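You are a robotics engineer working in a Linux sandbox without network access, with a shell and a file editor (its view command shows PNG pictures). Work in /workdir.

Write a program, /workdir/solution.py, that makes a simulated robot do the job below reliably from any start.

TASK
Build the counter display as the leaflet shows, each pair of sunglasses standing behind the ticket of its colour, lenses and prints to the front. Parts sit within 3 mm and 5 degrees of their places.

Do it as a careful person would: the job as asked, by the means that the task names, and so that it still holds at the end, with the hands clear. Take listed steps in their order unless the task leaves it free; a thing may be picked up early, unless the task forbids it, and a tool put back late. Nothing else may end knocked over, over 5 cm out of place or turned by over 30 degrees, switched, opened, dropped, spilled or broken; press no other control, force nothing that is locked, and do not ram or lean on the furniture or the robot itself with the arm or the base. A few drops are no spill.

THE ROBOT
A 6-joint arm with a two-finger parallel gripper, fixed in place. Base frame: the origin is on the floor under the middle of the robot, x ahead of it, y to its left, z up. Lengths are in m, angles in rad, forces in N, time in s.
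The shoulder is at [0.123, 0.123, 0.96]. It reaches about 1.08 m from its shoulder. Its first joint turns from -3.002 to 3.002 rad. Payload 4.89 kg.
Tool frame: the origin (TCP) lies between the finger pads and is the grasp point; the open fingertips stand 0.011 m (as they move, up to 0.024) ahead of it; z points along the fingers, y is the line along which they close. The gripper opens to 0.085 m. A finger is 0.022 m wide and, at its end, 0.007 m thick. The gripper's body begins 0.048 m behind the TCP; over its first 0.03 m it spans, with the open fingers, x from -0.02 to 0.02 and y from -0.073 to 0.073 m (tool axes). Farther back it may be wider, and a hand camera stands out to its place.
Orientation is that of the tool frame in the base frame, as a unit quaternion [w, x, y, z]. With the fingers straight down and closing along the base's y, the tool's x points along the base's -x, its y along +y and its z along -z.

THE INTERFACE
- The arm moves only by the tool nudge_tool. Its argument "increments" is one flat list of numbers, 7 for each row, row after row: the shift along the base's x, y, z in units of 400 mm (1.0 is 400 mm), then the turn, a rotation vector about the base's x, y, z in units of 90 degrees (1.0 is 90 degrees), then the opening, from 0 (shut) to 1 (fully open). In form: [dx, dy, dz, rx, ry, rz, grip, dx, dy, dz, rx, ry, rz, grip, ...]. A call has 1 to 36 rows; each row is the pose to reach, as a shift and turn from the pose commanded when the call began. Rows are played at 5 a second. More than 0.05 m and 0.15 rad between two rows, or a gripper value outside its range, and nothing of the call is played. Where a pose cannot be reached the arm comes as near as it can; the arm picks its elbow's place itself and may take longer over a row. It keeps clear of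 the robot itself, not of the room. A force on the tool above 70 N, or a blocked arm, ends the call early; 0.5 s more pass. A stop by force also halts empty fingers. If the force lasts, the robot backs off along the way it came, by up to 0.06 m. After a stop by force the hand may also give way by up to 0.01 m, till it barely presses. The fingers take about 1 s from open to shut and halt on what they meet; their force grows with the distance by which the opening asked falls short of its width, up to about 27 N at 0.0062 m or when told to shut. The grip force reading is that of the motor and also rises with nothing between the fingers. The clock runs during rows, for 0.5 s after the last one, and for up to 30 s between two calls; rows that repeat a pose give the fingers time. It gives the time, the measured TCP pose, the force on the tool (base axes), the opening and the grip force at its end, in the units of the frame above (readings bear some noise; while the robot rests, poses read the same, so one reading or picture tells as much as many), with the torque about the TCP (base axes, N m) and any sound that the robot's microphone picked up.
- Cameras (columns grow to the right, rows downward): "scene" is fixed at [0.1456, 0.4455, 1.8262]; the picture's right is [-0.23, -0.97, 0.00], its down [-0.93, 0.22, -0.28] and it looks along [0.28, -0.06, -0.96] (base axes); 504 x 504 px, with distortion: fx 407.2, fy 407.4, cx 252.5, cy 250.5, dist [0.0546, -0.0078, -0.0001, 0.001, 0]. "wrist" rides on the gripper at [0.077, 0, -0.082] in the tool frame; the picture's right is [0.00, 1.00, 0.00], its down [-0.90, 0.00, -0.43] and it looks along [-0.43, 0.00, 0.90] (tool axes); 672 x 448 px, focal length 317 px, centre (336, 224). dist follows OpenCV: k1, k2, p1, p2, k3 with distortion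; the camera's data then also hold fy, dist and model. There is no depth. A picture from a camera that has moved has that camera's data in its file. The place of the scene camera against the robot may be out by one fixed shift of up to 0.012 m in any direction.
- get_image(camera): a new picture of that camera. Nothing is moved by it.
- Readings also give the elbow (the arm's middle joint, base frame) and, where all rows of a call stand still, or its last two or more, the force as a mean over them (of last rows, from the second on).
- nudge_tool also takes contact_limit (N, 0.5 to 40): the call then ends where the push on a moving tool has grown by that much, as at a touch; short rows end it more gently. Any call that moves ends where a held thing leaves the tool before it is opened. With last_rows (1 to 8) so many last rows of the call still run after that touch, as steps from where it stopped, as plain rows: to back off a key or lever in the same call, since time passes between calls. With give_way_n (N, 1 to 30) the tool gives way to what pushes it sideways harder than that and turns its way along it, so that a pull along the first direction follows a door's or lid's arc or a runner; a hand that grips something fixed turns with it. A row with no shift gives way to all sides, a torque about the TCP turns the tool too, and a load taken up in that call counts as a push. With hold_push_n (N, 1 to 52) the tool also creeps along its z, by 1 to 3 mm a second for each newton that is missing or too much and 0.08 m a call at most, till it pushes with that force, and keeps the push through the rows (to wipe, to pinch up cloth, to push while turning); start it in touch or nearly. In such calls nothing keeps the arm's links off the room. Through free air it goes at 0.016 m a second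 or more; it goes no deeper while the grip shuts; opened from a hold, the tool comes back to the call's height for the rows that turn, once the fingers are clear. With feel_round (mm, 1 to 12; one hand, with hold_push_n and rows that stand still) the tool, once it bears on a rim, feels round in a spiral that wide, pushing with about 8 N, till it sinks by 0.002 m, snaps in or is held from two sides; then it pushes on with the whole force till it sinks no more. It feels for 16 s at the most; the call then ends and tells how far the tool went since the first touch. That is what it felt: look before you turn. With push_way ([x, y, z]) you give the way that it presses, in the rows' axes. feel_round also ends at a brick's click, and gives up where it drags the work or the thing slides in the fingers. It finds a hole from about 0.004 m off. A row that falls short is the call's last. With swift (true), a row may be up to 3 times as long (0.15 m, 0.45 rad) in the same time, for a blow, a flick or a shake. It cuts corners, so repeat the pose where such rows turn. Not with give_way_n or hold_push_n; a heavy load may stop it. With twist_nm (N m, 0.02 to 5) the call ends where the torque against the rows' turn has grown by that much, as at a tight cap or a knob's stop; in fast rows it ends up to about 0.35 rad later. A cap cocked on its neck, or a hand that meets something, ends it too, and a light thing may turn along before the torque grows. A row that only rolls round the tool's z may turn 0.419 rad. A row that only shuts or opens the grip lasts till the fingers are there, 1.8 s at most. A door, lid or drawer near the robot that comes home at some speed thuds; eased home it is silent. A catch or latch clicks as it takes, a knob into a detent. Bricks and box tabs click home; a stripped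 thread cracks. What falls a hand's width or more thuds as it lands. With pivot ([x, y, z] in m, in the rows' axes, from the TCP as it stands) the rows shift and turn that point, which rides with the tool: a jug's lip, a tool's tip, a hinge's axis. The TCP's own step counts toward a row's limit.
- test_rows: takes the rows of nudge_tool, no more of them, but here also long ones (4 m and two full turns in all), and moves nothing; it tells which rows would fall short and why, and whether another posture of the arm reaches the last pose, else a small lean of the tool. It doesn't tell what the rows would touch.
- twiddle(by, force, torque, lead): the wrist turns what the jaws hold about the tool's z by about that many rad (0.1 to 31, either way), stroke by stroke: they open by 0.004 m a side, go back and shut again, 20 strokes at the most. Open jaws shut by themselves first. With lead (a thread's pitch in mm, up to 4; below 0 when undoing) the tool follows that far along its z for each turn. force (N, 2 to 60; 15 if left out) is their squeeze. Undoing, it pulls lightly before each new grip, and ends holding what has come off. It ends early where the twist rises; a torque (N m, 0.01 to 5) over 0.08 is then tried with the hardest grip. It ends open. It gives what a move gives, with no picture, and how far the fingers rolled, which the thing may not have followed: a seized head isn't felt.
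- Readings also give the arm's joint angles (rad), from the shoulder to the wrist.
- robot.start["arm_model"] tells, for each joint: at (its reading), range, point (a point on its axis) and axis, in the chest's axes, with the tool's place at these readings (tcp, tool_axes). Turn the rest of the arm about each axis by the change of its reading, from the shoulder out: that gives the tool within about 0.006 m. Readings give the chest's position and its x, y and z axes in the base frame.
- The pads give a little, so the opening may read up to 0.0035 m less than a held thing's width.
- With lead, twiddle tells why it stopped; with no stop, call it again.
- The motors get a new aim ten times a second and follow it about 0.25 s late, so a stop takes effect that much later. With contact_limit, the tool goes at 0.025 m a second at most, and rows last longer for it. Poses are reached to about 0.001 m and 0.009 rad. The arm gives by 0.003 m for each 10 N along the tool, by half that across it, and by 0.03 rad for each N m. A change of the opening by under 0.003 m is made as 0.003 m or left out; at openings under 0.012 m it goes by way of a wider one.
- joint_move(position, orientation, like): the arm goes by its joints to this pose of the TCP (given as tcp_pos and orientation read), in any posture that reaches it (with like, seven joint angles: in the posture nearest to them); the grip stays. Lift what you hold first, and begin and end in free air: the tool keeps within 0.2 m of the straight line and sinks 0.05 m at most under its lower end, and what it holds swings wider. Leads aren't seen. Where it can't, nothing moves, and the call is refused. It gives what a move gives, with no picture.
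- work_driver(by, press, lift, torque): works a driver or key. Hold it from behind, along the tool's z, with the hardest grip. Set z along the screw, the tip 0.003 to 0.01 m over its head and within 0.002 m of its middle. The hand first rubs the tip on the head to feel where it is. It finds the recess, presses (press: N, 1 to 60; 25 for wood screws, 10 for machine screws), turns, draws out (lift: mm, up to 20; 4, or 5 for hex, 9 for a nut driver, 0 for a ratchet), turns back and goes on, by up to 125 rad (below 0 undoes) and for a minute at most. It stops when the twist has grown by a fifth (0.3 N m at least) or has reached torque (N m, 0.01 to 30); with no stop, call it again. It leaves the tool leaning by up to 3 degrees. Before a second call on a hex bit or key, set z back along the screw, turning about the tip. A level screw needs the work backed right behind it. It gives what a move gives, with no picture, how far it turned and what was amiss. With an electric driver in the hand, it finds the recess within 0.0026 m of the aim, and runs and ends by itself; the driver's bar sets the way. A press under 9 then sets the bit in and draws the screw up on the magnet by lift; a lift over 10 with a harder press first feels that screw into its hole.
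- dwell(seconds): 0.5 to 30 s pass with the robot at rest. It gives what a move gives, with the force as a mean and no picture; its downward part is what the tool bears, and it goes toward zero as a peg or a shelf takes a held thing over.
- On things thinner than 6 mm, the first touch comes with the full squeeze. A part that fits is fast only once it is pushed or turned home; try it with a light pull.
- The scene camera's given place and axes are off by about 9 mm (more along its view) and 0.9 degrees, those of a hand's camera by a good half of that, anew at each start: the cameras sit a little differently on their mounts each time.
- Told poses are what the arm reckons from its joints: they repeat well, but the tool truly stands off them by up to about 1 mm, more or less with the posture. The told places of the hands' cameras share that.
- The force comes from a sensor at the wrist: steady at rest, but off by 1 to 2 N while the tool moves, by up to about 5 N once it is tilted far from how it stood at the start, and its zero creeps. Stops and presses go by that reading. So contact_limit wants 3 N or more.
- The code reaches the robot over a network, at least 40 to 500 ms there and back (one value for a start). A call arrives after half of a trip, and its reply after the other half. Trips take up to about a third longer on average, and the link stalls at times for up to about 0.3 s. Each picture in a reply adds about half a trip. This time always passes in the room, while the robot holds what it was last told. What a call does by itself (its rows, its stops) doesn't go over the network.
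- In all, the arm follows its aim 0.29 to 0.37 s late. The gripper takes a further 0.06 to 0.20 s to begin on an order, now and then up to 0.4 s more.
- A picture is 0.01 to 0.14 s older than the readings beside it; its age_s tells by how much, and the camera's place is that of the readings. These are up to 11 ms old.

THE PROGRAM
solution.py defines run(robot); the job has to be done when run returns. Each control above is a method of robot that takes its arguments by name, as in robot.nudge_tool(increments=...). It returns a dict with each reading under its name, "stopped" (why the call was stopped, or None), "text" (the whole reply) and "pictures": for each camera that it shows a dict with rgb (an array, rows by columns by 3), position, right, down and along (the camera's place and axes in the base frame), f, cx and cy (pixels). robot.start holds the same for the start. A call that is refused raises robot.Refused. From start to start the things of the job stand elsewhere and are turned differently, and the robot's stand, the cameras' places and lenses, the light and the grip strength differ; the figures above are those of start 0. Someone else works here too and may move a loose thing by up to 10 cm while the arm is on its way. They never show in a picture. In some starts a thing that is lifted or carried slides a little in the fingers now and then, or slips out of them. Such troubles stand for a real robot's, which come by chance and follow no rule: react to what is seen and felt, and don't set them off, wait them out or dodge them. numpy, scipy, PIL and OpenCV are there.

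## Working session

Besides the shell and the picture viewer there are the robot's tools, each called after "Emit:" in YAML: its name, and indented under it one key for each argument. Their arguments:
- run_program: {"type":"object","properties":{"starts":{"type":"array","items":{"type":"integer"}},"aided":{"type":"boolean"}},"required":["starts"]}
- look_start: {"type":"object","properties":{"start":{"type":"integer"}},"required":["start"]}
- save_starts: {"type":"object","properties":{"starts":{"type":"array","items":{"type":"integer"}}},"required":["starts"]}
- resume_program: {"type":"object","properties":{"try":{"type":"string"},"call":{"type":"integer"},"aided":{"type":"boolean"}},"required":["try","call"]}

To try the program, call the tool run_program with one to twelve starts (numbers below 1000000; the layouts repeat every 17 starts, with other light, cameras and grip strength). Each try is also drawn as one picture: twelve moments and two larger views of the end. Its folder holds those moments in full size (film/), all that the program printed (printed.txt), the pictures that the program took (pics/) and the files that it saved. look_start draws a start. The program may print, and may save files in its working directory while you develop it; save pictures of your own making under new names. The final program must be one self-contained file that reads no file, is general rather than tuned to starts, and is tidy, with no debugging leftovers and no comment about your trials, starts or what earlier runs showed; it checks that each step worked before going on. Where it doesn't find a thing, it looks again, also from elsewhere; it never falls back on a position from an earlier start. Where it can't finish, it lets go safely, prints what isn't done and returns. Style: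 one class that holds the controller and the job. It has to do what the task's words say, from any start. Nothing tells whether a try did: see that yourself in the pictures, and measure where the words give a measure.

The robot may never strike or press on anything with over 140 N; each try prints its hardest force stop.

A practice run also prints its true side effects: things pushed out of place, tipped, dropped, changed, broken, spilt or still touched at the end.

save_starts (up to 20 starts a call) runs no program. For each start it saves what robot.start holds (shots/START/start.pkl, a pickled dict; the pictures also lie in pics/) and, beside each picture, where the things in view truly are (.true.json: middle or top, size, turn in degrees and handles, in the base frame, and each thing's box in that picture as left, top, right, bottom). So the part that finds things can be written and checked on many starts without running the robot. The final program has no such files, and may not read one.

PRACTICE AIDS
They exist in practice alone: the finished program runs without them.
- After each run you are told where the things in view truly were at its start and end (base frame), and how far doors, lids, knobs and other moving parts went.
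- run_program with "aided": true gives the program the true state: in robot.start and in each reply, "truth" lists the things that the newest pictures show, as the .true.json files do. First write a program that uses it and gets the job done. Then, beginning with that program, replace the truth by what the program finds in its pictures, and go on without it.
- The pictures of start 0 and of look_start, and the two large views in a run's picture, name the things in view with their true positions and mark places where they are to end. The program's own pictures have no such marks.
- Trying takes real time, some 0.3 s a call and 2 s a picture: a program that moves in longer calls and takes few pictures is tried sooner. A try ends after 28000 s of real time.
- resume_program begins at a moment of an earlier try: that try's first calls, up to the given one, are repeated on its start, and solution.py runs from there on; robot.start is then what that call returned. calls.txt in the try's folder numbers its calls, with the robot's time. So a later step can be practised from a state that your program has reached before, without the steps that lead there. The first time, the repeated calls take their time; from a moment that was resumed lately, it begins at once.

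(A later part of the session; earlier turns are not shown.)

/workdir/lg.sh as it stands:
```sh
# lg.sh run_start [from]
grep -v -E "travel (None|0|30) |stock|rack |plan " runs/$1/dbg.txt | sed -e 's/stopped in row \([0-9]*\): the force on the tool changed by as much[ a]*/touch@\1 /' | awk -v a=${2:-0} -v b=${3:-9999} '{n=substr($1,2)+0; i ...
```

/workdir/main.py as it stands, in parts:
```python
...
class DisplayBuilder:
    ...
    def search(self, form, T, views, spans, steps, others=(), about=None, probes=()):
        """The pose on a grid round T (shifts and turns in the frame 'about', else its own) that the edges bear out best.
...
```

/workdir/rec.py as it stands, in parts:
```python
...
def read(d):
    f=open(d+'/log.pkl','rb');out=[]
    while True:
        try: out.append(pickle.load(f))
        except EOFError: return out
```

```bash
cd /workdir && sh lg.sh 065_start157 | grep -v -E "align|travel|recover" | cut -c1-150 | head -60
```

```text
#1 ===== ticket blue [-85.0 -81.5 57.0]
#10 lettering ticket blue 102.7 16.0 False
#10 NOTE stand up 54.7 [1.00 0.00 0.00] [-220.6 -218.7] [[-0.67 0.74 0.00] [16.1 -23.9 12.0]]
#10 grasp 47.9 [16.1 -23.9 12.0] 90.0 33.0
#12 pregrasp 0.79 234 [0.53 0.18 0.46] [0.00 0.11 -0.00]
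#14   move touch@3 [0.62 0.46 11.7] gap 33.2 F [-0.60 -4.10 0.60] ()
#15 SETBACK the fingers did not get hold of the ticket
#15 ===== ticket blue [-85.0 -81.5 57.0]
#24 lettering ticket blue 100.7 8.00 True
#24 NOTE stand up 21.1 [0.00 -1.00 -0.00] [-502.0 -236.7] [[0.00 1.00 0.00] [0.00 -21.7 9.00]]
#24 grasp 6.36 [0.00 -21.7 9.00] 90.0 54.0
#26 pregrasp 1.00 186 [0.43 0.36 -0.71] [0.00 -0.90 -0.00]
#30   move touch@7 [0.31 -0.13 3.13] gap 41.2 F [-1.10 -0.40 1.30] ()
#31 gripped 35.9 36.0 [-1.50 -0.30 2.80] [-0.07 0.24 -0.73]
#32 anchor 0.98 128 [0.01 0.02 -0.23] 0.05
#34 held ticket  (0.39 1.00 [-0.27 -0.00 0.59] 0.03) 
#34 NOTE inward 50.8 [0.00 74.2 15.0]
#38 held ticket  (0.32 0.91 [-0.49 -0.02 0.64] 0.10) 
#39   move touch@21 [0.44 0.24 5.00] gap 35.9 F [-0.90 -0.20 1.90] ()
#39 rested [-0.90 -0.20 1.90] [-0.10 1.00 -0.49]
#42 ===== ticket blue [-85.0 -81.5 57.0]
#51 lettering ticket blue 101.9 14.0 False
#51 NOTE stand up 15.7 [0.00 0.00 1.00] [-472.6 -248.7] [[0.00 0.56 -0.83] [0.00 -20.7 25.4]]
#51 grasp 7.98 [0.00 -20.7 25.4] 34.0 54.0
#53 pregrasp 0.99 176 [-0.24 -0.08 -2.55] [-0.00 0.07 -0.00]
#57   move touch@7 [0.67 -0.17 2.68] gap 41.2 F [-2.70 -3.20 -0.20] ()
#58 gripped 35.9 36.0 [-2.90 -3.00 0.50] [-0.21 -0.58 0.16]
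#59 anchor 0.86 148 [0.06 -0.02 0.06] -0.01
#61 held ticket  (0.57 0.93 [0.06 -0.05 -0.40] 0.07) 
#61 NOTE inward 73.3 [0.00 51.7 0.00]
#64 held ticket  (0.35 0.71 [-0.04 0.27 0.13] 0.12) (0.42 0.88 [-0.27 0.26 0.21] 1.52) SLID
#65   move touch@20 [0.11 -0.17 6.39] gap 35.9 F [-0.90 -0.90 1.90] ()
#65 rested [-0.90 -0.90 1.90] [-0.20 0.17 0.50]
#68 ===== ticket blue [-85.0 -81.5 57.0]
#77 lettering ticket blue 6.94 7.00 False
#79 grasp 5.54 [0.00 0.00 39.4] 0.00 25.0
#81 pregrasp 1.00 237 [0.31 -0.10 -0.04] [0.00 0.00 -0.24]
#84 gripped 2.70 3.00 [-1.30 -0.90 0.70] [-0.24 -0.54 0.20]
#85 anchor 1.00 109 [0.25 0.07 -0.00] -0.02
#87 held ticket  (0.17 0.99 [-0.13 -0.03 0.10] -0.04) 
#87 NOTE inward 72.3 [0.00 52.7 0.00]
#91 held ticket  (0.18 0.92 [-0.17 -0.02 0.33] -0.01) 
#93 held ticket  (0.18 0.92 [-0.16 -0.02 0.36] -0.01) 
#93 base 0.94 88 [0.84 -0.27 -0.24] 0.03
#93 carrier cradle 0.83 602 [0.24 0.69 0.20] [0.04 0.06 0.10]
#98 insert (0 0) 6.21 [-1.00 -0.70 0.40] [-0.15 -0.84 0.09]
#103 insert (0 0) 6.51 [-1.50 -0.60 0.90] [0.25 0.35 -0.21]
#109 base 1.00 245 [-0.29 0.62 -0.27] 0.04
#109 placed cradle 1332 (0.92 0.72 [0.15 0.19 0.59] [0.24 0.23 0.16]) (0.92 0.72 [0.15 0.19 0.59] [0.24 0.23 0.16])
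#109 placed ticket 281 (0.90 0.56 [0.17 -0.48 -0.26] [-0.30 0.05 0.84]) (0.89 0.58 [0.13 -0.13 -0.25] [1.40 0.17 0.42])
```

```bash
cd /workdir && python3 viz.py runs/065_start157 2 2 109:ticket 77:ticket; for s in 155 159 160 161 163 165; do grep -m1 "===== ticket" runs/062_start$s/dbg.txt; done; python3 - <<'E'
import re
jobs=[]
for s in (155,159,160,161,163,165):
    n=re.search(r'#(\d+) ===== ticket',open(f'/workdir/runs/062_start{s}/dbg.txt').read())[1]
    jobs.append(f"dict(state='062_start{s}/state{n}',seats=[12,13,14,15],drop=lambda p,r:('lift','travel')[int(r.random()<0.5)])")
open('/workdir/resume.txt','w').write('['+','.join(jobs)+']')
E
```

```text
#347 ===== ticket blue [-85.0 -81.5 57.0]
#346 ===== ticket blue [-85.0 -81.5 57.0]
#358 ===== ticket blue [-85.0 -81.5 57.0]
#354 ===== ticket blue [-85.0 -81.5 57.0]
#377 ===== ticket blue [-85.0 -81.5 57.0]
#344 ===== ticket blue [-85.0 -81.5 57.0]
```

View /workdir/v/a.png

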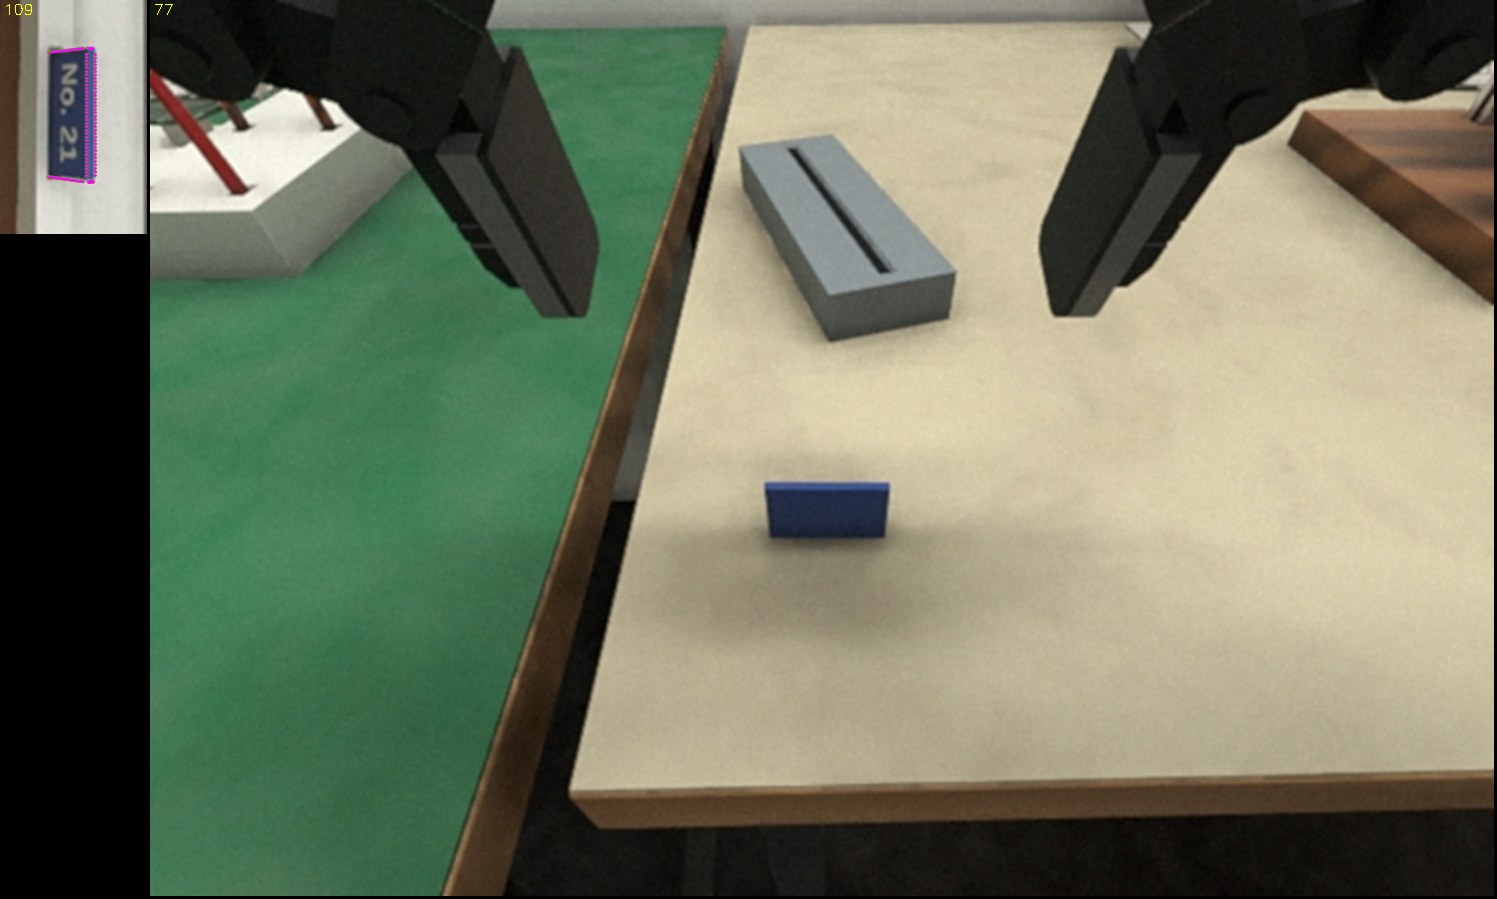

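```bash
cd /workdir && ls && cat resume.txt && wc -l part1.py part2.py part3.py && grep -n "def spots_for" -A45 part*.py
```

```text
K1.npy
__pycache__
an.py
b1.py
base1.npy
c157.py
c157b.py
c164.py
c164b.py
c164c.py
ch.py
core.py
dbg.py
dev.py
e.py
e1.py
e10.py
e11.py
e12.py
e13.py
e2.py
e3.py
e4.py
e5.py
e6.py
e7.py
e8.py
e9.py
e_a.py
e_b.py
e_c.py
e_d.py
ed.py
exp1.py
explore.py
eye1.npy
f1.py
f2.py
f3.py
f4.py
f5.py
f6.py
f7.py
f8.py
f9.py
fin.py
final.py
g1.py
g2.py
g3.py
g4.py
g5.py
g6.py
g_S.pkl
g_items.pkl
g_p.npy
g_p2.npy
ge.py
gr.py
gs.py
gy.py
h1.py
h2.py
h3.py
h4.py
h5.py
he1.npy
hg.pkl
hg.py
hg2.py
hg3.py
hset.pkl
hset.py
j1.py
j2.py
j3.py
k1.py
k2.py
lg.sh
lint.py
m1.py
m2.py
m3.py
m4.py
m5.py
m6.py
m7.py
main.py
main_v1.py
mem.py
mk.sh
mont.py
ms.py
ms2.py
mset.pkl
o0.txt
o1.txt
off.py
p1.py
p1_v10.py
p1_v11.py
p1_v12.py
p1_v13.py
p1_v14.py
p1_v15.py
p1_v16.py
p1_v17.py
p1_v2.py
p1_v3.py
p1_v4.py
p1_v5.py
p1_v6.py
p1_v7.py
p1_v8.py
p1_v9.py
p2.py
p2_v10.py
p2_v11.py
p2_v12.py
p2_v13.py
p2_v14.py
p2_v15.py
p2_v16.py
p2_v17.py
p2_v2.py
p2_v3.py
p2_v4.py
p2_v5.py
p2_v6.py
p2_v7.py
p2_v8.py
p2_v9.py
p3_v10.py
p3_v11.py
p3_v12.py
p3_v13.py
p3_v14.py
p3_v15.py
p3_v16.py
p3_v17.py
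p3_v2.py
p3_v3.py
p3_v4.py
p3_v5.py
p3_v6.py
p3_v7.py
p3_v8.py
p3_v9.py
part1.py
part2.py
part3.py
pics
poses1.pkl
probe.py
q1.py
r1.py
r2.py
r2a.txt
r2b.txt
rec.py
resume.txt
resume_staged.txt
rk.pkl
rk.py
rk2.py
rk3.py
rp.py
runs
rw.py
s2.sh
safe_035.py
safe_048.py
shots
show.py
sl.py
sm.py
sm.sh
solution.py
st
stage.py
start0
sx.sh
t1.py
t10.py
t11.py
t12.py
t13.py
t14.py
t15.py
t156.py
t16.py
t17.py
t18.py
t19.py
t2.py
t20.py
t21.py
t22.py
t23.py
t24.py
t3.py
t4.py
t5.py
t6.py
t7.py
t8.py
t9.py
te.py
tk.py
tl.py
tr.py
truth.py
ts.py
u1.py
u2.py
v
viz.py
w1.py
w2.py
w3.py
w4.py
w5.pkl
w5.py
w6.py
wrapper.py
y1.py
y2.py
z1.py
z2.py
zh.py
zm.py
[dict(state='062_start155/state347',seats=[12,13,14,15],drop=lambda p,r:('lift','travel')[int(r.random()<0.5)]),dict(state='062_start159/state346',seats=[12,13,14,15],drop=lambda p,r:('lift','travel')[int(r.random()<0.5)]),dict(state='062_start160/state358',seats=[12,13,14,15],drop=lambda p,r:('lift','travel')[int(r.random()<0.5)]),dict(state='062_start161/state354',seats=[12,13,14,15],drop=lambda p,r:('lift','travel')[int(r.random()<0.5)]),dict(state='062_start163/state377',seats=[12,13,14,15],drop=lambda p,r:('lift','travel')[int(r.random()<0.5)]),dict(state='062_start165/state344',seats=[12,13,14,15],drop=lambda p,r:('lift','travel')[int(r.random()<0.5)])]   433 part1.py
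   543 part2.py
  1173 part3.py
  2149 total
part3.py:900:    def spots_for(self, form, R):
part3.py-901-        """Level frames on the table at which a shape in the attitude R is safe from falling over the edge."""
part3.py-902-        grid = itertools.product(*(np.arange(a + 20, b, 30) for a, b in zip(self.bench.low, self.bench.high)))
part3.py-903-        spots = np.array([self.bench.T @ pose(x, y, 0, k * np.pi / 4) for x, y in grid for k in range(8)])
part3.py-904-        size, inward = np.ptp(extent(form, R), axis=0), (inv(self.bench.edge) @ spots)[:, 1]
part3.py-905-        return spots[inward[:, 3] - abs(inward[:, :2]) @ size[:2] / 2 > 40 + 0.7 * size[2]]
part3.py-906-
part3.py-907-    def stand_up(self, part):
part3.py-908-        """Sets a fallen part down upright, or else so that the next turn can do that, or else where there is more room.
part3.py-909-
part3.py-910-        Sunglasses can be stood up only when they lie on their lenses. A hold that has to push a neighbour aside is tried only once.
part3.py-911-        """
part3.py-912-        holds = [Record(G=G, width=width, opening=width + slack, lift=30,
part3.py-913-                        cost=cost + toll + 4 * sum(np.allclose(G, other) for other in part.failed)
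part3.py-914-                        + self.approach_cost(part.T @ G, width + slack, part, [], 30, -6))
part3.py-915-                 for cost, G, width in self.slant_grasps(part.form) if (part.T @ G)[2, 2] < -0.5 and abs((part.T @ G)[2, 1]) < 0.6
part3.py-916-                 for slack, toll in ((18, 0), (9, 2))]
part3.py-917-        if part.form is not GLASSES:
part3.py-918-            aims = [(R, self.spots_for(part.form, R), (60,)) for R in (np.eye(4), ON_SIDE, inv(ON_SIDE))
part3.py-919-                    if R[2, 2] > 0.5 or R[2, :3] @ part.T[2, :3] < 0.7]
part3.py-920-        elif part.T[2, 1] > 0.7:
part3.py-921-            aims = [(np.eye(4), np.array([self.bench.edge @ pose(x, 24, 0, np.pi) for x in range(-550, 551, 25)]), (91,))]
part3.py-922-        else:
part3.py-923-            aims = [(ON_FACE, self.spots_for(GLASSES, np.eye(4)), (35, 62))]
part3.py-924-        tried = any(np.allclose(hold.G, other) for hold in holds for other in part.failed)
part3.py-925-        usable = [hold for hold in holds if hold.cost < (26 if tried else np.inf)]
part3.py-926-        plan = next(filter(None, (self.plan_turn(part, R, usable, *where) for R, *where in aims)), None)
part3.py-927-        if usable and not plan:
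part3.py-928-            wanted = min(holds, key=lambda hold: (aims[0][0] @ hold.G)[2, 2])
part3.py-929-            spots = self.spots_for(part.form, part.T)
part3.py-930-            hands = spots @ raised(resting(part.form, part.T), 10) @ wanted.G
part3.py-931-            room = self.clearance(hands, wanted.opening, [t for t in self.things if t is not part])
part3.py-932-            roomy = self.reaches(hands, 40) & (room > 12) & (apart(spots, self.on_table(middle(part.form, part.T))) > 50)
part3.py-933-            plan = self.plan_turn(part, part.T, usable, spots[roomy], (60,))
part3.py-934-        if plan is None:
part3.py-935-            part.failed = []
part3.py-936-            return self.rake(part)
part3.py-937-        cost, hold, goal = plan
part3.py-938-        DBG("NOTE stand up", cost, goal[2, :3], (inv(self.bench.T) @ goal)[:2, 3], hold.G[:3, 2:].T)
part3.py-939-        part.origin, part.on = part.T, None
part3.py-940-        self.pick(part, hold)
part3.py-941-        self.lower_onto(goal)
part3.py-942-        self.let_go(part, goal)
part3.py-943-        part.astray, part.sunk, part.failed = True, 0, []
part3.py-944-
part3.py-945-    def plan_draw(self, thing, wall, depth, opening, distance):
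```

```bash
cd /workdir && cat part1.py
```

```text
"""Builds the sunglasses counter display that the leaflet shows.

All lengths are in mm and all poses are 4 x 4 matrices in the robot's base frame.
A part's own frame has x to the right, y to the back and z up from its underside.

The hand camera is calibrated on the display's base. Each part is found by its colour and then
fitted by its edges. A grasp is chosen that is free and within reach both where the part lies and
where it goes. Over its seat, part and seat are measured in one picture; the part is then lowered
by feel, let go and looked at again.
"""
import contextlib
import itertools
from types import SimpleNamespace

import cv2
import numpy as np
from scipy.optimize import least_squares, linear_sum_assignment, minimize
from scipy.spatial.transform import Rotation
from dbg import DBG

DEG = np.pi / 180


class Record(SimpleNamespace):
    """Named fields, compared by identity."""
    __eq__, __ne__, __hash__ = object.__eq__, object.__ne__, object.__hash__


class Setback(Exception):
    """A step did not work."""


# ---------------------------------------------------------------- poses

def pose(x=0.0, y=0.0, z=0.0, yaw=0.0):
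    c, s = np.cos(yaw), np.sin(yaw)
    return np.array([[c, -s, 0, x], [s, c, 0, y], [0, 0, 1, z], [0, 0, 0, 1.0]])


def twist(v):
    """The pose of a shift v[:3] and a rotation vector v[3:]; also for rows of them."""
    v = np.asarray(v, float)
    T = np.zeros(v.shape[:-1] + (4, 4))
    T[..., :3, :3] = Rotation.from_rotvec(v[..., 3:6]).as_matrix()
    T[..., :3, 3] = v[..., :3]
    T[..., 3, 3] = 1
    return T


def turn(axis, angle):
    return twist(np.r_[0, 0, 0, np.eye(3)["xyz".index(axis)] * angle])


def inv(T):
    return np.linalg.inv(T)


def apply(T, P):
    return np.asarray(P, float) @ T[:3, :3].T + T[:3, 3]


def yaw_of(T):
    return np.arctan2(T[1, 0], T[0, 0])


def rotvec(T):
    return Rotation.from_matrix(T[..., :3, :3]).as_rotvec()


def shifted(T, d):
    U = T.copy()
    U[:3, 3] += d
    return U


def raised(T, dz):
    return shifted(T, (0, 0, dz))


def apart(A, B):
    return np.linalg.norm(A[..., :3, 3] - B[..., :3, 3], axis=-1)


def angle(A, B):
    return np.linalg.norm(rotvec(A @ inv(B)), axis=-1)


def angle_about(axis, a, b):
    return np.arctan2((np.cross(a, b) * axis).sum(-1), (a * b).sum(-1))


DOWN = np.diag([-1.0, 1, -1, 1])
MOUNT = pose(77, 0, -81.7, 90 * DEG) @ turn("x", -25.5 * DEG)
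ON_SIDE, ON_FACE = turn("y", 90 * DEG), turn("x", 90 * DEG)
TABLE_GUESS = 740.0


# ---------------------------------------------------------------- shapes

def block(w, d, z0, z1, x=0.0, y=0.0):
    return [[x - w / 2, y - d / 2, z0], [x + w / 2, y + d / 2, z1]]


def rim(w, d, z, x=0.0, y=0.0):
    c = [(x + a * w / 2, y + b * d / 2, z) for a, b in ((-1, -1), (1, -1), (1, 1), (-1, 1))]
    return [(c[i], c[(i + 1) % 4]) for i in range(4)]


def corners(w, d, z0, z1):
    return [((a * w / 2, b * d / 2, z0), (a * w / 2, b * d / 2, z1)) for a in (-1, 1) for b in (-1, 1)]


def cuboid(w, d, h):
    return rim(w, d, 0) + rim(w, d, h) + corners(w, d, 0, h)


def shape(name, lines, boxes, step, **more):
    """Points, directions and radii along a thing's edges and round bars, the boxes that it fills, and how it is handled.

    A line that is listed more than once counts that much more in a fit.
    screens: the boxes that hide its own edges.
    tone, bar, level: its material, and its outline (length, width, free margin) from above at that height.
    turns: in how many ways it fits its seat. sided: its outline tells front from back.
    lettering: half width, bottom and top of the print on its front.
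    play: how it may shift and lean in a rack, as the spans and steps of a search and the spreads of a fit.
    grips: (yaw of the jaws, x, y, z of the pads' middle, how far the fingertips pass that point, cost).
    falls: the turns by which it may lie after a fall.
    """
    points, directions = [], []
    for line in lines:
        a, b = (np.r_[end, 0.0][:4] for end in line)
        length = np.linalg.norm((b - a)[:3])
        n = max(1, round(length / step))
        inset = 0 if a[3] else min(1.2 / length, 0.2)
        points.append(a + (b - a) * (inset + (1 - 2 * inset) * (np.arange(n)[:, None] + 0.5) / n))
        directions.append(np.tile((b - a)[:3] / length, (n, 1)))
    points, boxes = np.vstack(points), np.array(boxes, float)
    usual = dict(tone=None, turns=1, sided=False, lettering=None, screens=boxes, falls=())
    return Record(**dict(usual, **more), name=name, boxes=boxes, size=boxes[:, 1].max(0) - boxes[:, 0].min(0),
                  P=points[:, :3], R=points[:, 3], D=np.vstack(directions))


def outline(form, eye):
    """Points and directions along a shape's edges; those of its round bars depend on the eye's place."""
    if not form.R.any():
        return form.P, form.D
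    rays = form.P - eye
    across = np.cross(form.D, rays)
    across *= (form.R / np.linalg.norm(across, axis=1))[:, None]
    P = np.vstack([rays + across, rays - across])
    passing = (rays ** 2).sum(1) - (P @ rays.T) ** 2 / (P ** 2).sum(1)[:, None]
    free = (passing > np.maximum(form.R - 0.4, 0) ** 2 - 1e-3).all(1)
    return P[free] + eye, np.vstack([form.D, form.D])[free]


def peg_play(height):
    return (1, 1, 0, 9 / height, 9 / height, 0), (1, 1, 1, 1.3 / height, 1.3 / height, 1), (0.6, 0.6, 0.4, 0.01, 0.01, 0.02)


def post(name, height):
    top = rim(16, 16, height) + rim(10, 10, height + 8.6) + rim(7.2, 7.2, height + 10)
    lines = cuboid(16, 16, height) + top + corners(10, 10, height, height + 8.6)
    return shape(name, lines, [block(16, 16, 0, height), block(10, 10, height, height + 8.6)], 1.5,
                 tone="metal", bar=(15, 15, 8), level=height + 4, turns=4, play=peg_play(height), falls=[ON_SIDE],
                 grips=[(yaw, 0, 0, height - down, 9, cost) for yaw in (0, 90) for down, cost in ((11, 0), (6, 0.6))])


def upright():
    half = [(-9, -6), (9, -6), (9, -3.3), (3.5, -3.3), (3.5, 3.3), (9, 3.3)]
    top = [(s * x, s * y, 166) for s in (1, -1) for x, y in half]
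    lines = list(zip(top, top[1:] + top[:1])) * 2 + rim(20, 14, 164.9) + rim(20, 14, 0) * 2 + corners(20, 14, 0, 164.9)
    boxes = [block(20, 3.4, 0, 166, 0, s * 5.3) for s in (-1, 1)] + [block(8, 14, 0, 166)]
    return shape("upright", lines, boxes, 2.0, screens=np.array([block(20, 14, 0, 164.9), block(18, 12, 0, 166)]),
                 tone="metal", bar=(20, 14, 8), level=166, turns=2, play=peg_play(166),
                 falls=[ON_SIDE, ON_SIDE @ turn("z", 90 * DEG)], grips=[(yaw, 0, 0, 146, 12, yaw / 90) for yaw in (0, 90)])


def sunglasses():
    lens = [(7.8, 34, 3.2), (13.2, 42, 3.1), (23.5, 44.4, 3.1), (46.3, 44.6, 3.1), (57, 42, 3), (60.4, 32.6, 3.1), (59.4, 20, 2.9),
            (55.6, 8.5, 2.3), (47, 3, 2.1), (35, 2, 2), (24.5, 3, 2.1), (15.6, 10, 2.4), (11, 20, 2.4), (7.8, 34, 3.2)]
    brow = [(12, 37.2, 3.3), (22, 40.5, 3.3), (35, 41.2, 3.3), (48, 40.3, 3.3), (57, 37.3, 3.3)]
    bridge = [(0, 33, 2.1), (8, 31.3, 2.1)]
    temples = [[(-64, 1.8, 33.5), (25, 10.1, 33.5), (43.6, 10.7, 26.5), (57.7, 11.2, 16), (69.7, 11.3, 5.5)],
               [(64, 1.8, 33.5), (-25, 3, 33.5), (-45, 2.6, 27.5), (-57.3, 2.4, 16), (-69.8, 2, 5.5)]]
    chains = [[(s * x, -10.2, z, r) for x, z, r in chain] for s in (-1, 1) for chain in (lens, brow, bridge)]
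    chains += [[(*point, 1.8) for point in temple] for temple in temples]
    ends = [(w, d, h, s * x, y, z) for s in (-1, 1)
            for w, d, h, x, y, z in ((7.8, 11.7, 10, 66.2, -7, 29.9), (5, 4.5, 5, 66.5, 1.1, 33.5))]
    lines = [line for chain in chains for line in zip(chain, chain[1:])]
    lines += [np.add(line, end[3:]) for end in ends for line in cuboid(*end[:3])]
    screens = [block(w, d, z, z + h, x, y) for w, d, h, x, y, z in ends] + [block(38, 1, 9, 38, s * 35, -10.2) for s in (-1, 1)]
    return shape("sunglasses", lines, [block(144, 26, 0, 40), block(126, 6, 0, 47, 0, -10)], 2.0, screens=np.array(screens),
                 sided=True, bar=(140, 20, 12), level=32,
                 falls=[ON_FACE, inv(ON_FACE) @ turn("z", -5 * DEG), turn("x", -150 * DEG)],
                 grips=[(1.5 * (x <= 0), x, 0.04 * x - 1.25, 35, past, cost + 6 * (x == 0))
                        for x in (-24, 24, 0) for past, cost in ((9, 0), (6, 0.6))])


HOLES = [(x, y, w, d) for s in (-1, 1)
         for x, y, w, d in ((85 * s, -56, 16.6, 16.6), (85 * s, 16, 16.6, 16.6), (75 * s, 74, 20.6, 14.6))]
BASE = shape("base", rim(350, 190, 22) + [e for x, y, w, d in HOLES for e in rim(w, d, 20.8, x, y) * 2],
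             [block(350, 190, 0, 20.6)], 3.0, sided=True, tone="wood", bar=(350, 190, 25), level=22)
SLOT = rim(38.6, 5.6, 22, 0, -19.5)
CRADLE = shape("cradle", cuboid(162, 51, 22) + rim(162, 51, 12) + rim(156, 33, 20.6, 0, 6) + SLOT * 3
               + (SLOT * 2 + rim(162, 51, 22))[1::2] * 2 + rim(12, 12, 0, 0, 6) * 4,
               [block(162, 51, 0, 20.6)], 2.0, sided=True, tone="white", bar=(162, 51, 8), level=21,
               falls=[ON_FACE @ ON_FACE, ON_FACE, inv(ON_FACE), ON_SIDE, inv(ON_SIDE)],
               grips=[(0, x, 0, z, 8, abs(x) / 8 + (z - 12) / 7) for x in (0, -12, 12, -25, 25, -40, 40) for z in (12, 16)])
HEADER = shape("header", cuboid(196, 26, 36) + (rim(22, 16, 0, -75) + rim(22, 16, 0, 75)) * 3, [block(196, 26, 0, 36)], 2.0,
               tone="wood", bar=(196, 28, 12), level=30, falls=[ON_FACE, ON_FACE @ ON_FACE, ON_SIDE], lettering=(75, 8, 28),
               grips=[(0, 0, 0, z, past, cost) for z, past, cost in ((20, 11, 0), (26, 11, 0.6), (30, 6, 4))])
MIRROR = shape("mirror", cuboid(140, 3, 138) + rim(140, 3, 138)[1::2] * 5 + rim(140, 3, 0)[1::2] * 3,
               [block(140, 3, 0, 138)], 2.0, turns=2, falls=[ON_FACE],
               play=((0, 0, 0, 0.07, 0, 0.012), (1, 1, 1, 0.007, 1, 0.012), (0, 0.5, 0.5, 0.02, 0.001, 0.01)),
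               grips=[(0, 0, 0, z, 11, (118 - z) / 50) for z in (118, 98, 87, 80)])
TICKET = shape("ticket", cuboid(36, 3, 24) + (rim(36, 3, 24)[1::2] + rim(36, 3, 0)[1::2]) * 2,
               [block(36, 3, 0, 24)], 1.0, bar=(36, 6, 8), level=20, falls=[ON_FACE, ON_SIDE], lettering=(13, 2, 23),
               play=((2, 0, 0, 0.33, 0, 0.03), (1, 1, 1, 0.03, 1, 0.03), (0.6, 0.15, 0.2, 0.03, 0.005, 0.015)),
               grips=[(0, 0, 0, 19, 7, 0), (0, 0, 0, 19, 4, 0.6)])
TALL_POST, SHORT_POST, UPRIGHT, GLASSES = post("tall post", 86), post("short post", 36), upright(), sunglasses()
POST_HOLES, TICKET_SLOTS = range(-125, 126, 50), range(-90, 91, 60)
POST_RACK = shape("post rack", cuboid(300, 50, 20) + [e for x in POST_HOLES for e in rim(18, 17, 20, x)[1::2]],
                  [block(300, 50, 0, 20)], 3.0, tone="slate", bar=(300, 50, 15), level=18)
TICKET_RACK = shape("ticket rack", cuboid(240, 32, 12) + [e for x in TICKET_SLOTS for e in rim(38.6, 5.6, 12, x)[1::2] * 2],
                    [block(240, 32, 0, 12)], 3.0, tone="slate", bar=(240, 32, 12), level=11)
STAND = shape("mirror stand", cuboid(160, 56, 24) + rim(144, 7, 24), [block(160, 56, 0, 24)], 3.0,
              screens=np.array([block(160, 56, 0, 24), block(140, 3, 0, 144)]), tone="slate", bar=(160, 54, 12), level=20)
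RACKS = {POST_RACK: [(pose(x, 0, 6, np.pi / 2), (UPRIGHT, TALL_POST)) for x in POST_HOLES],
         TICKET_RACK: [(pose(x, 0, 5), (TICKET,)) for x in TICKET_SLOTS], STAND: [(pose(z=6), (MIRROR,))]}
REST = pose(0, -20, 22)
SHEET = pose(z=45) @ turn("x", 60 * DEG)
PLAN = shape("plan", apply(SHEET, rim(126, 68.4, 0)), [block(126, 1, -2, -1)], 2.0, tone="wood", bar=(126, 70, 12), level=45)
EDGE = shape("table's edge", [((-200, 0, 0), (200, 0, 0))], [block(2000, 900, -50, -6, 0, 450)], 3.0)
PLAN_SCALE = 126 / 350
LEAFLET = np.array([block(440, 316, -60, 0, -98, 102)])

# The ranges of tints(), less those of the table, that each material takes.
TONES = {"white": ((-0.16, 0.07), (0.08, 0.36), (-0.22, 9)), "metal": ((-0.2, 0.03), (0.09, 0.36), (-0.5, 9)),
         "slate": ((-0.3, -0.06), (0.13, 0.42), (-1.1, -0.08)), "wood": ((0.13, 0.8), (-0.45, 0.15), (-1.7, 0.1)),
         "pink": ((0.18, 9), (0.17, 9), (-9, 9)), "yellow": ((0.04, 0.42), (-9, -0.33), (-9, 9)),
         "blue": ((-9, -0.07), (0.42, 9), (-9, 9)), "green": ((-9, -0.18), (-0.9, 0.1), (-9, 9))}
COLOURS = ("pink", "yellow", "blue", "green")

# Where a part is tried, beside its measured seat; the seat is measured anew before each round.
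AIMS = [[(0, 0)], [(0, 0), (1.2, 0), (-1.2, 0), (0, 1.2), (0, -1.2)], [(0, 0), (2.4, 0), (-2.4, 0), (0, 2.4), (0, -2.4)],
        [(1.5, 1.5), (-1.5, -1.5), (1.5, -1.5), (-1.5, 1.5), (3.6, 0), (-3.6, 0)]]
MIRROR_AIMS = [[(x, 0)] for x in (0, 0, 2, -2, 0, 3.5, -3.5)]


def fingertip(gap):
    """How far the fingertips stand ahead of the tool's origin."""
    return np.sqrt(57.5 ** 2 - (gap / 2 - 5.5) ** 2) - 33


def hand_boxes(gap):
    """The boxes that the hand fills: six for the fingers, eight for their links, then palm and camera."""
    h, t = gap / 2, fingertip(gap)
    swing = 0.58 - np.arcsin((h - 5.5) / 57.5)
    joint, knuckle = np.array([h + 25.5, t - 51]), np.array([30.6, -83.5]) + 31.7 * np.array([np.cos(swing), np.sin(swing)])
    parts = [(h, h + 7.5, 11, t - 38, t), (h + 3, h + 14, 8, t - 38, t - 12), (h + 1, h + 24, 14, t - 50, t - 33)]
    for s in (0, 1 / 3, 2 / 3, 1):
        y, z = joint + s * (knuckle - joint)
        parts.append((min(h + 1, h + 1 + s * (5 - h)), y + 6.5, 20, z - 9, z + 7))
    return np.array([block(2 * w, b - a, z0, z1, 0, s * (a + b) / 2) for a, b, w, z0, z1 in parts for s in (-1, 1)]
                    + [block(40, 40, -76, -48), block(80, 80, -200, -76), block(60, 64, -125, -70, 70)])


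def hidden(eye, P, boxes, margin):
    """Which of the points lie behind a box, seen from the eye."""
    d = P - eye
    d = np.where(abs(d) < 1e-9, 1e-9, d)[:, None]
    a, b = (boxes[:, 0] - margin - eye) / d, (boxes[:, 1] + margin - eye) / d
    near, far = np.minimum(a, b).max(2), np.maximum(a, b).min(2)
    return ((near < far) & (near < 1) & (far > 0)).any(1)


def solids(T, boxes):
    """The middle poses and half sizes of boxes given in the frames T."""
    frames = np.tile(np.eye(4), (len(boxes), 1, 1))
    frames[:, :3, 3] = boxes.mean(1)
    return T[..., None, :, :] @ frames, (boxes[:, 1] - boxes[:, 0]) / 2


def obstacles(things, fixtures=()):
    """The boxes of things and fixtures, all in one list."""
    return [np.concatenate(part) for part in zip(*(solids(t.T, t.form.boxes) for t in things), *fixtures)]


def gaps(A, a, B, b):
    """The least distance, or a little less, from each of the boxes (A, a) to any of the boxes (B, b)."""
    A, a = A[..., None, :3, :].astype(np.float32), a[..., None, :].astype(np.float32)
    B, b = B[:, :3].astype(np.float32), b.astype(np.float32)
    R = abs(A[..., :3].swapaxes(-1, -2) @ B[..., :3])
    d = (B[..., 3] - A[..., 3])[..., None]
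    own = abs((d * A[..., :3]).sum(-2)) - a - (R * b[:, None]).sum(-1)
    other = abs((d * B[..., :3]).sum(-2)) - b - (R * a[..., None]).sum(-2)
    return np.maximum(own, other).max(-1).min(-1)


def thing_at(form, T, colour=None, on=None, **more):
    """A thing of the job.

    on, slot, sunk: the rack or base that carries it, its pose on that, and how deep it sits.
    home: the same for the rack that it came from. origin: where it was last picked up.
    astray: it has to be searched for. failed: the grasps that did not work on it.
    """
    usual = dict(slot=None, sunk=0.0, home=None, origin=T, astray=False, failed=[])
    return Record(**dict(usual, **more), form=form, T=T, colour=colour, on=on)


def extent(form, T):
    """The lowest and the highest corner of the upright box round a shape at T."""
    P, R = apply(T, form.P), form.R[:, None]
    return np.array([(P - R).min(0), (P + R).max(0)])


def middle(form, T):
    """The level frame at the middle of a shape, with its x along the longest side that shows from above."""
    along = T[:2, np.argmax(form.size * np.linalg.norm(T[:2, :3], axis=0) * (1.1, 1, 0.9))]
    return pose(*apply(T, (0, 0, form.size[2] / 2)), np.arctan2(along[1], along[0]))


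def resting(form, R):
    """The pose in which a shape, turned by R, rests on the origin."""
    low, high = extent(form, R)
    return shifted(R, -np.r_[(low + high)[:2] / 2, low[2]])


def stands(T):
    return T[2, 2] > np.cos(25 * DEG)


def retreat(T, distance):
    """The tool's pose so far back from T: straight up, or along the fingers where one of them lies beneath the other."""
    return T @ pose(z=-distance) if abs(T[2, 1]) > 0.3 else raised(T, distance)


def overlap(form, T, other):
    return gaps(*solids(T, form.boxes), *solids(other.T, other.form.boxes)).min() < -5


# ---------------------------------------------------------------- pictures

def sample(image, uv):
    flat = uv.reshape(-1, 2).astype(np.float32)
    n = len(flat)
    flat = np.vstack([flat, np.zeros((1024 - n % 1024, 2), np.float32)]).reshape(-1, 1024, 2)
    out = cv2.remap(image, flat, None, cv2.INTER_LINEAR, borderMode=cv2.BORDER_REPLICATE)
    return out.reshape(-1, *image.shape[2:])[:n].reshape(*uv.shape[:-1], *image.shape[2:])


def pixels(view, C):
    """Pixel places of points given in the camera's frame."""
    xy = C[..., :2] / np.maximum(C[..., 2:], 1e-3)
    if view.dist is not None:
        r2 = np.minimum((xy ** 2).sum(-1, keepdims=True), 2.0)
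        xy = xy * (1 + view.dist[0] * r2 + view.dist[1] * r2 ** 2)
    return xy * view.f + view.centre


def in_picture(view, uv, border=4):
    h, w = view.rgb.shape[:2]
    return (uv[..., 0] > border) & (uv[..., 0] < w - 1 - border) & (uv[..., 1] > border) & (uv[..., 1] < h - 1 - border)


def tints(rgb):
    """Log ratios of red and of blue to green, and log brightness."""
    log = np.log(rgb + 6)
    return np.stack([log[..., 0] - log[..., 1], log[..., 2] - log[..., 1], log[..., 1]], -1)


def ramp(x, lo, hi):
    return np.clip((x - lo) / (hi - lo), 0, 1)


def edge_offsets(view, uv, normal, reach):
    """How far along its normal the nearest strong edge lies from each point, and its strength."""
    s = np.arange(-reach - 1, reach + 1.01, 0.5)
    line = uv[:, None] + s[:, None] * normal[:, None]
    along = (normal[:, ::-1] * (1, -1))[:, None]
    profile = sum(sample(view.smooth, line + k * along) for k in (-1.2, 0, 1.2)) / 3
    g = np.linalg.norm(profile[:, 2:] - profile[:, :-2], axis=2) / (profile[:, 1:-1].mean((1, 2))[:, None] + 30)
    s, a, b, c = s[2:-2], g[:, :-2], g[:, 1:-1], g[:, 2:]
    peaks = (b >= a) & (b > c)
    k = np.argmax(peaks * np.sqrt(b) * np.exp(-0.5 * (s / (0.7 * reach)) ** 2), axis=1)
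    a, b, c, peak = (m[np.arange(len(k)), k] for m in (a, b, c, peaks))
    return s[k] + 0.25 * (a - c) / np.minimum(a - 2 * b + c, -1e-9) * peak, b * peak


def slopes(view, blur):
    """The picture's structure tensor at that blur, relative to its brightness."""
    if blur not in view.slopes:
        image = cv2.GaussianBlur(np.float32(view.rgb), (0, 0), blur)
        gain = (max(blur, 1.0) / (image.mean(2, keepdims=True) + 30)).astype(np.float32)
        gx, gy = (cv2.Sobel(image, -1, dx, 1 - dx, ksize=1) * gain / 2 for dx in (1, 0))
        view.slopes[blur] = np.stack([(gx * gx).sum(2), (gx * gy).sum(2), (gy * gy).sum(2)], -1)
    return view.slopes[blur]


def forget(views):
    """Frees the maps that were worked out from the views."""
    for view in views:
        view.slopes.clear()
        view.tones.clear()


def find_bars(evidence, cell, length, width, ring, count):
    """The places (column, row, yaw, score) where a bar of that size best fits a map."""
    half = int(np.hypot(length / 2 + ring, width / 2 + ring) / cell) + 2
    X, Y = np.meshgrid(*[np.arange(-half, half + 1) * cell] * 2)
    best, best_yaw = np.full(evidence.shape, -9, np.float32), np.zeros(evidence.shape)
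    step = min(15 * DEG, 0.6 * width / length, 4 * cell / length)
    for yaw in np.arange(0, np.pi / (2 if length == width else 1), step):
        out = np.maximum(abs(X * np.cos(yaw) + Y * np.sin(yaw)) - length / 2,
                         abs(Y * np.cos(yaw) - X * np.sin(yaw)) - width / 2)
        inside = np.clip(0.5 - out / cell, 0, 1)
        around = np.clip(0.5 - (out - ring) / cell, 0, 1) - inside
        kernel = (inside / inside.sum() - around / around.sum()).astype(np.float32)
        score = cv2.filter2D(evidence, -1, kernel, borderType=cv2.BORDER_CONSTANT)
        best_yaw[score > best] = yaw
        best = np.maximum(best, score)
    found = []
    rows, columns = np.indices(best.shape)
    for _ in range(count):
        row, column = np.unravel_index(np.argmax(best), best.shape)
        yaw = best_yaw[row, column]
        found.append((column, row, yaw, best[row, column]))
        dx, dy = (columns - column) * cell, (rows - row) * cell
        best[(abs(dx * np.cos(yaw) + dy * np.sin(yaw)) < 0.6 * length + 8)
             & (abs(dy * np.cos(yaw) - dx * np.sin(yaw)) < 0.6 * width + 8)] = -9
    return found
```

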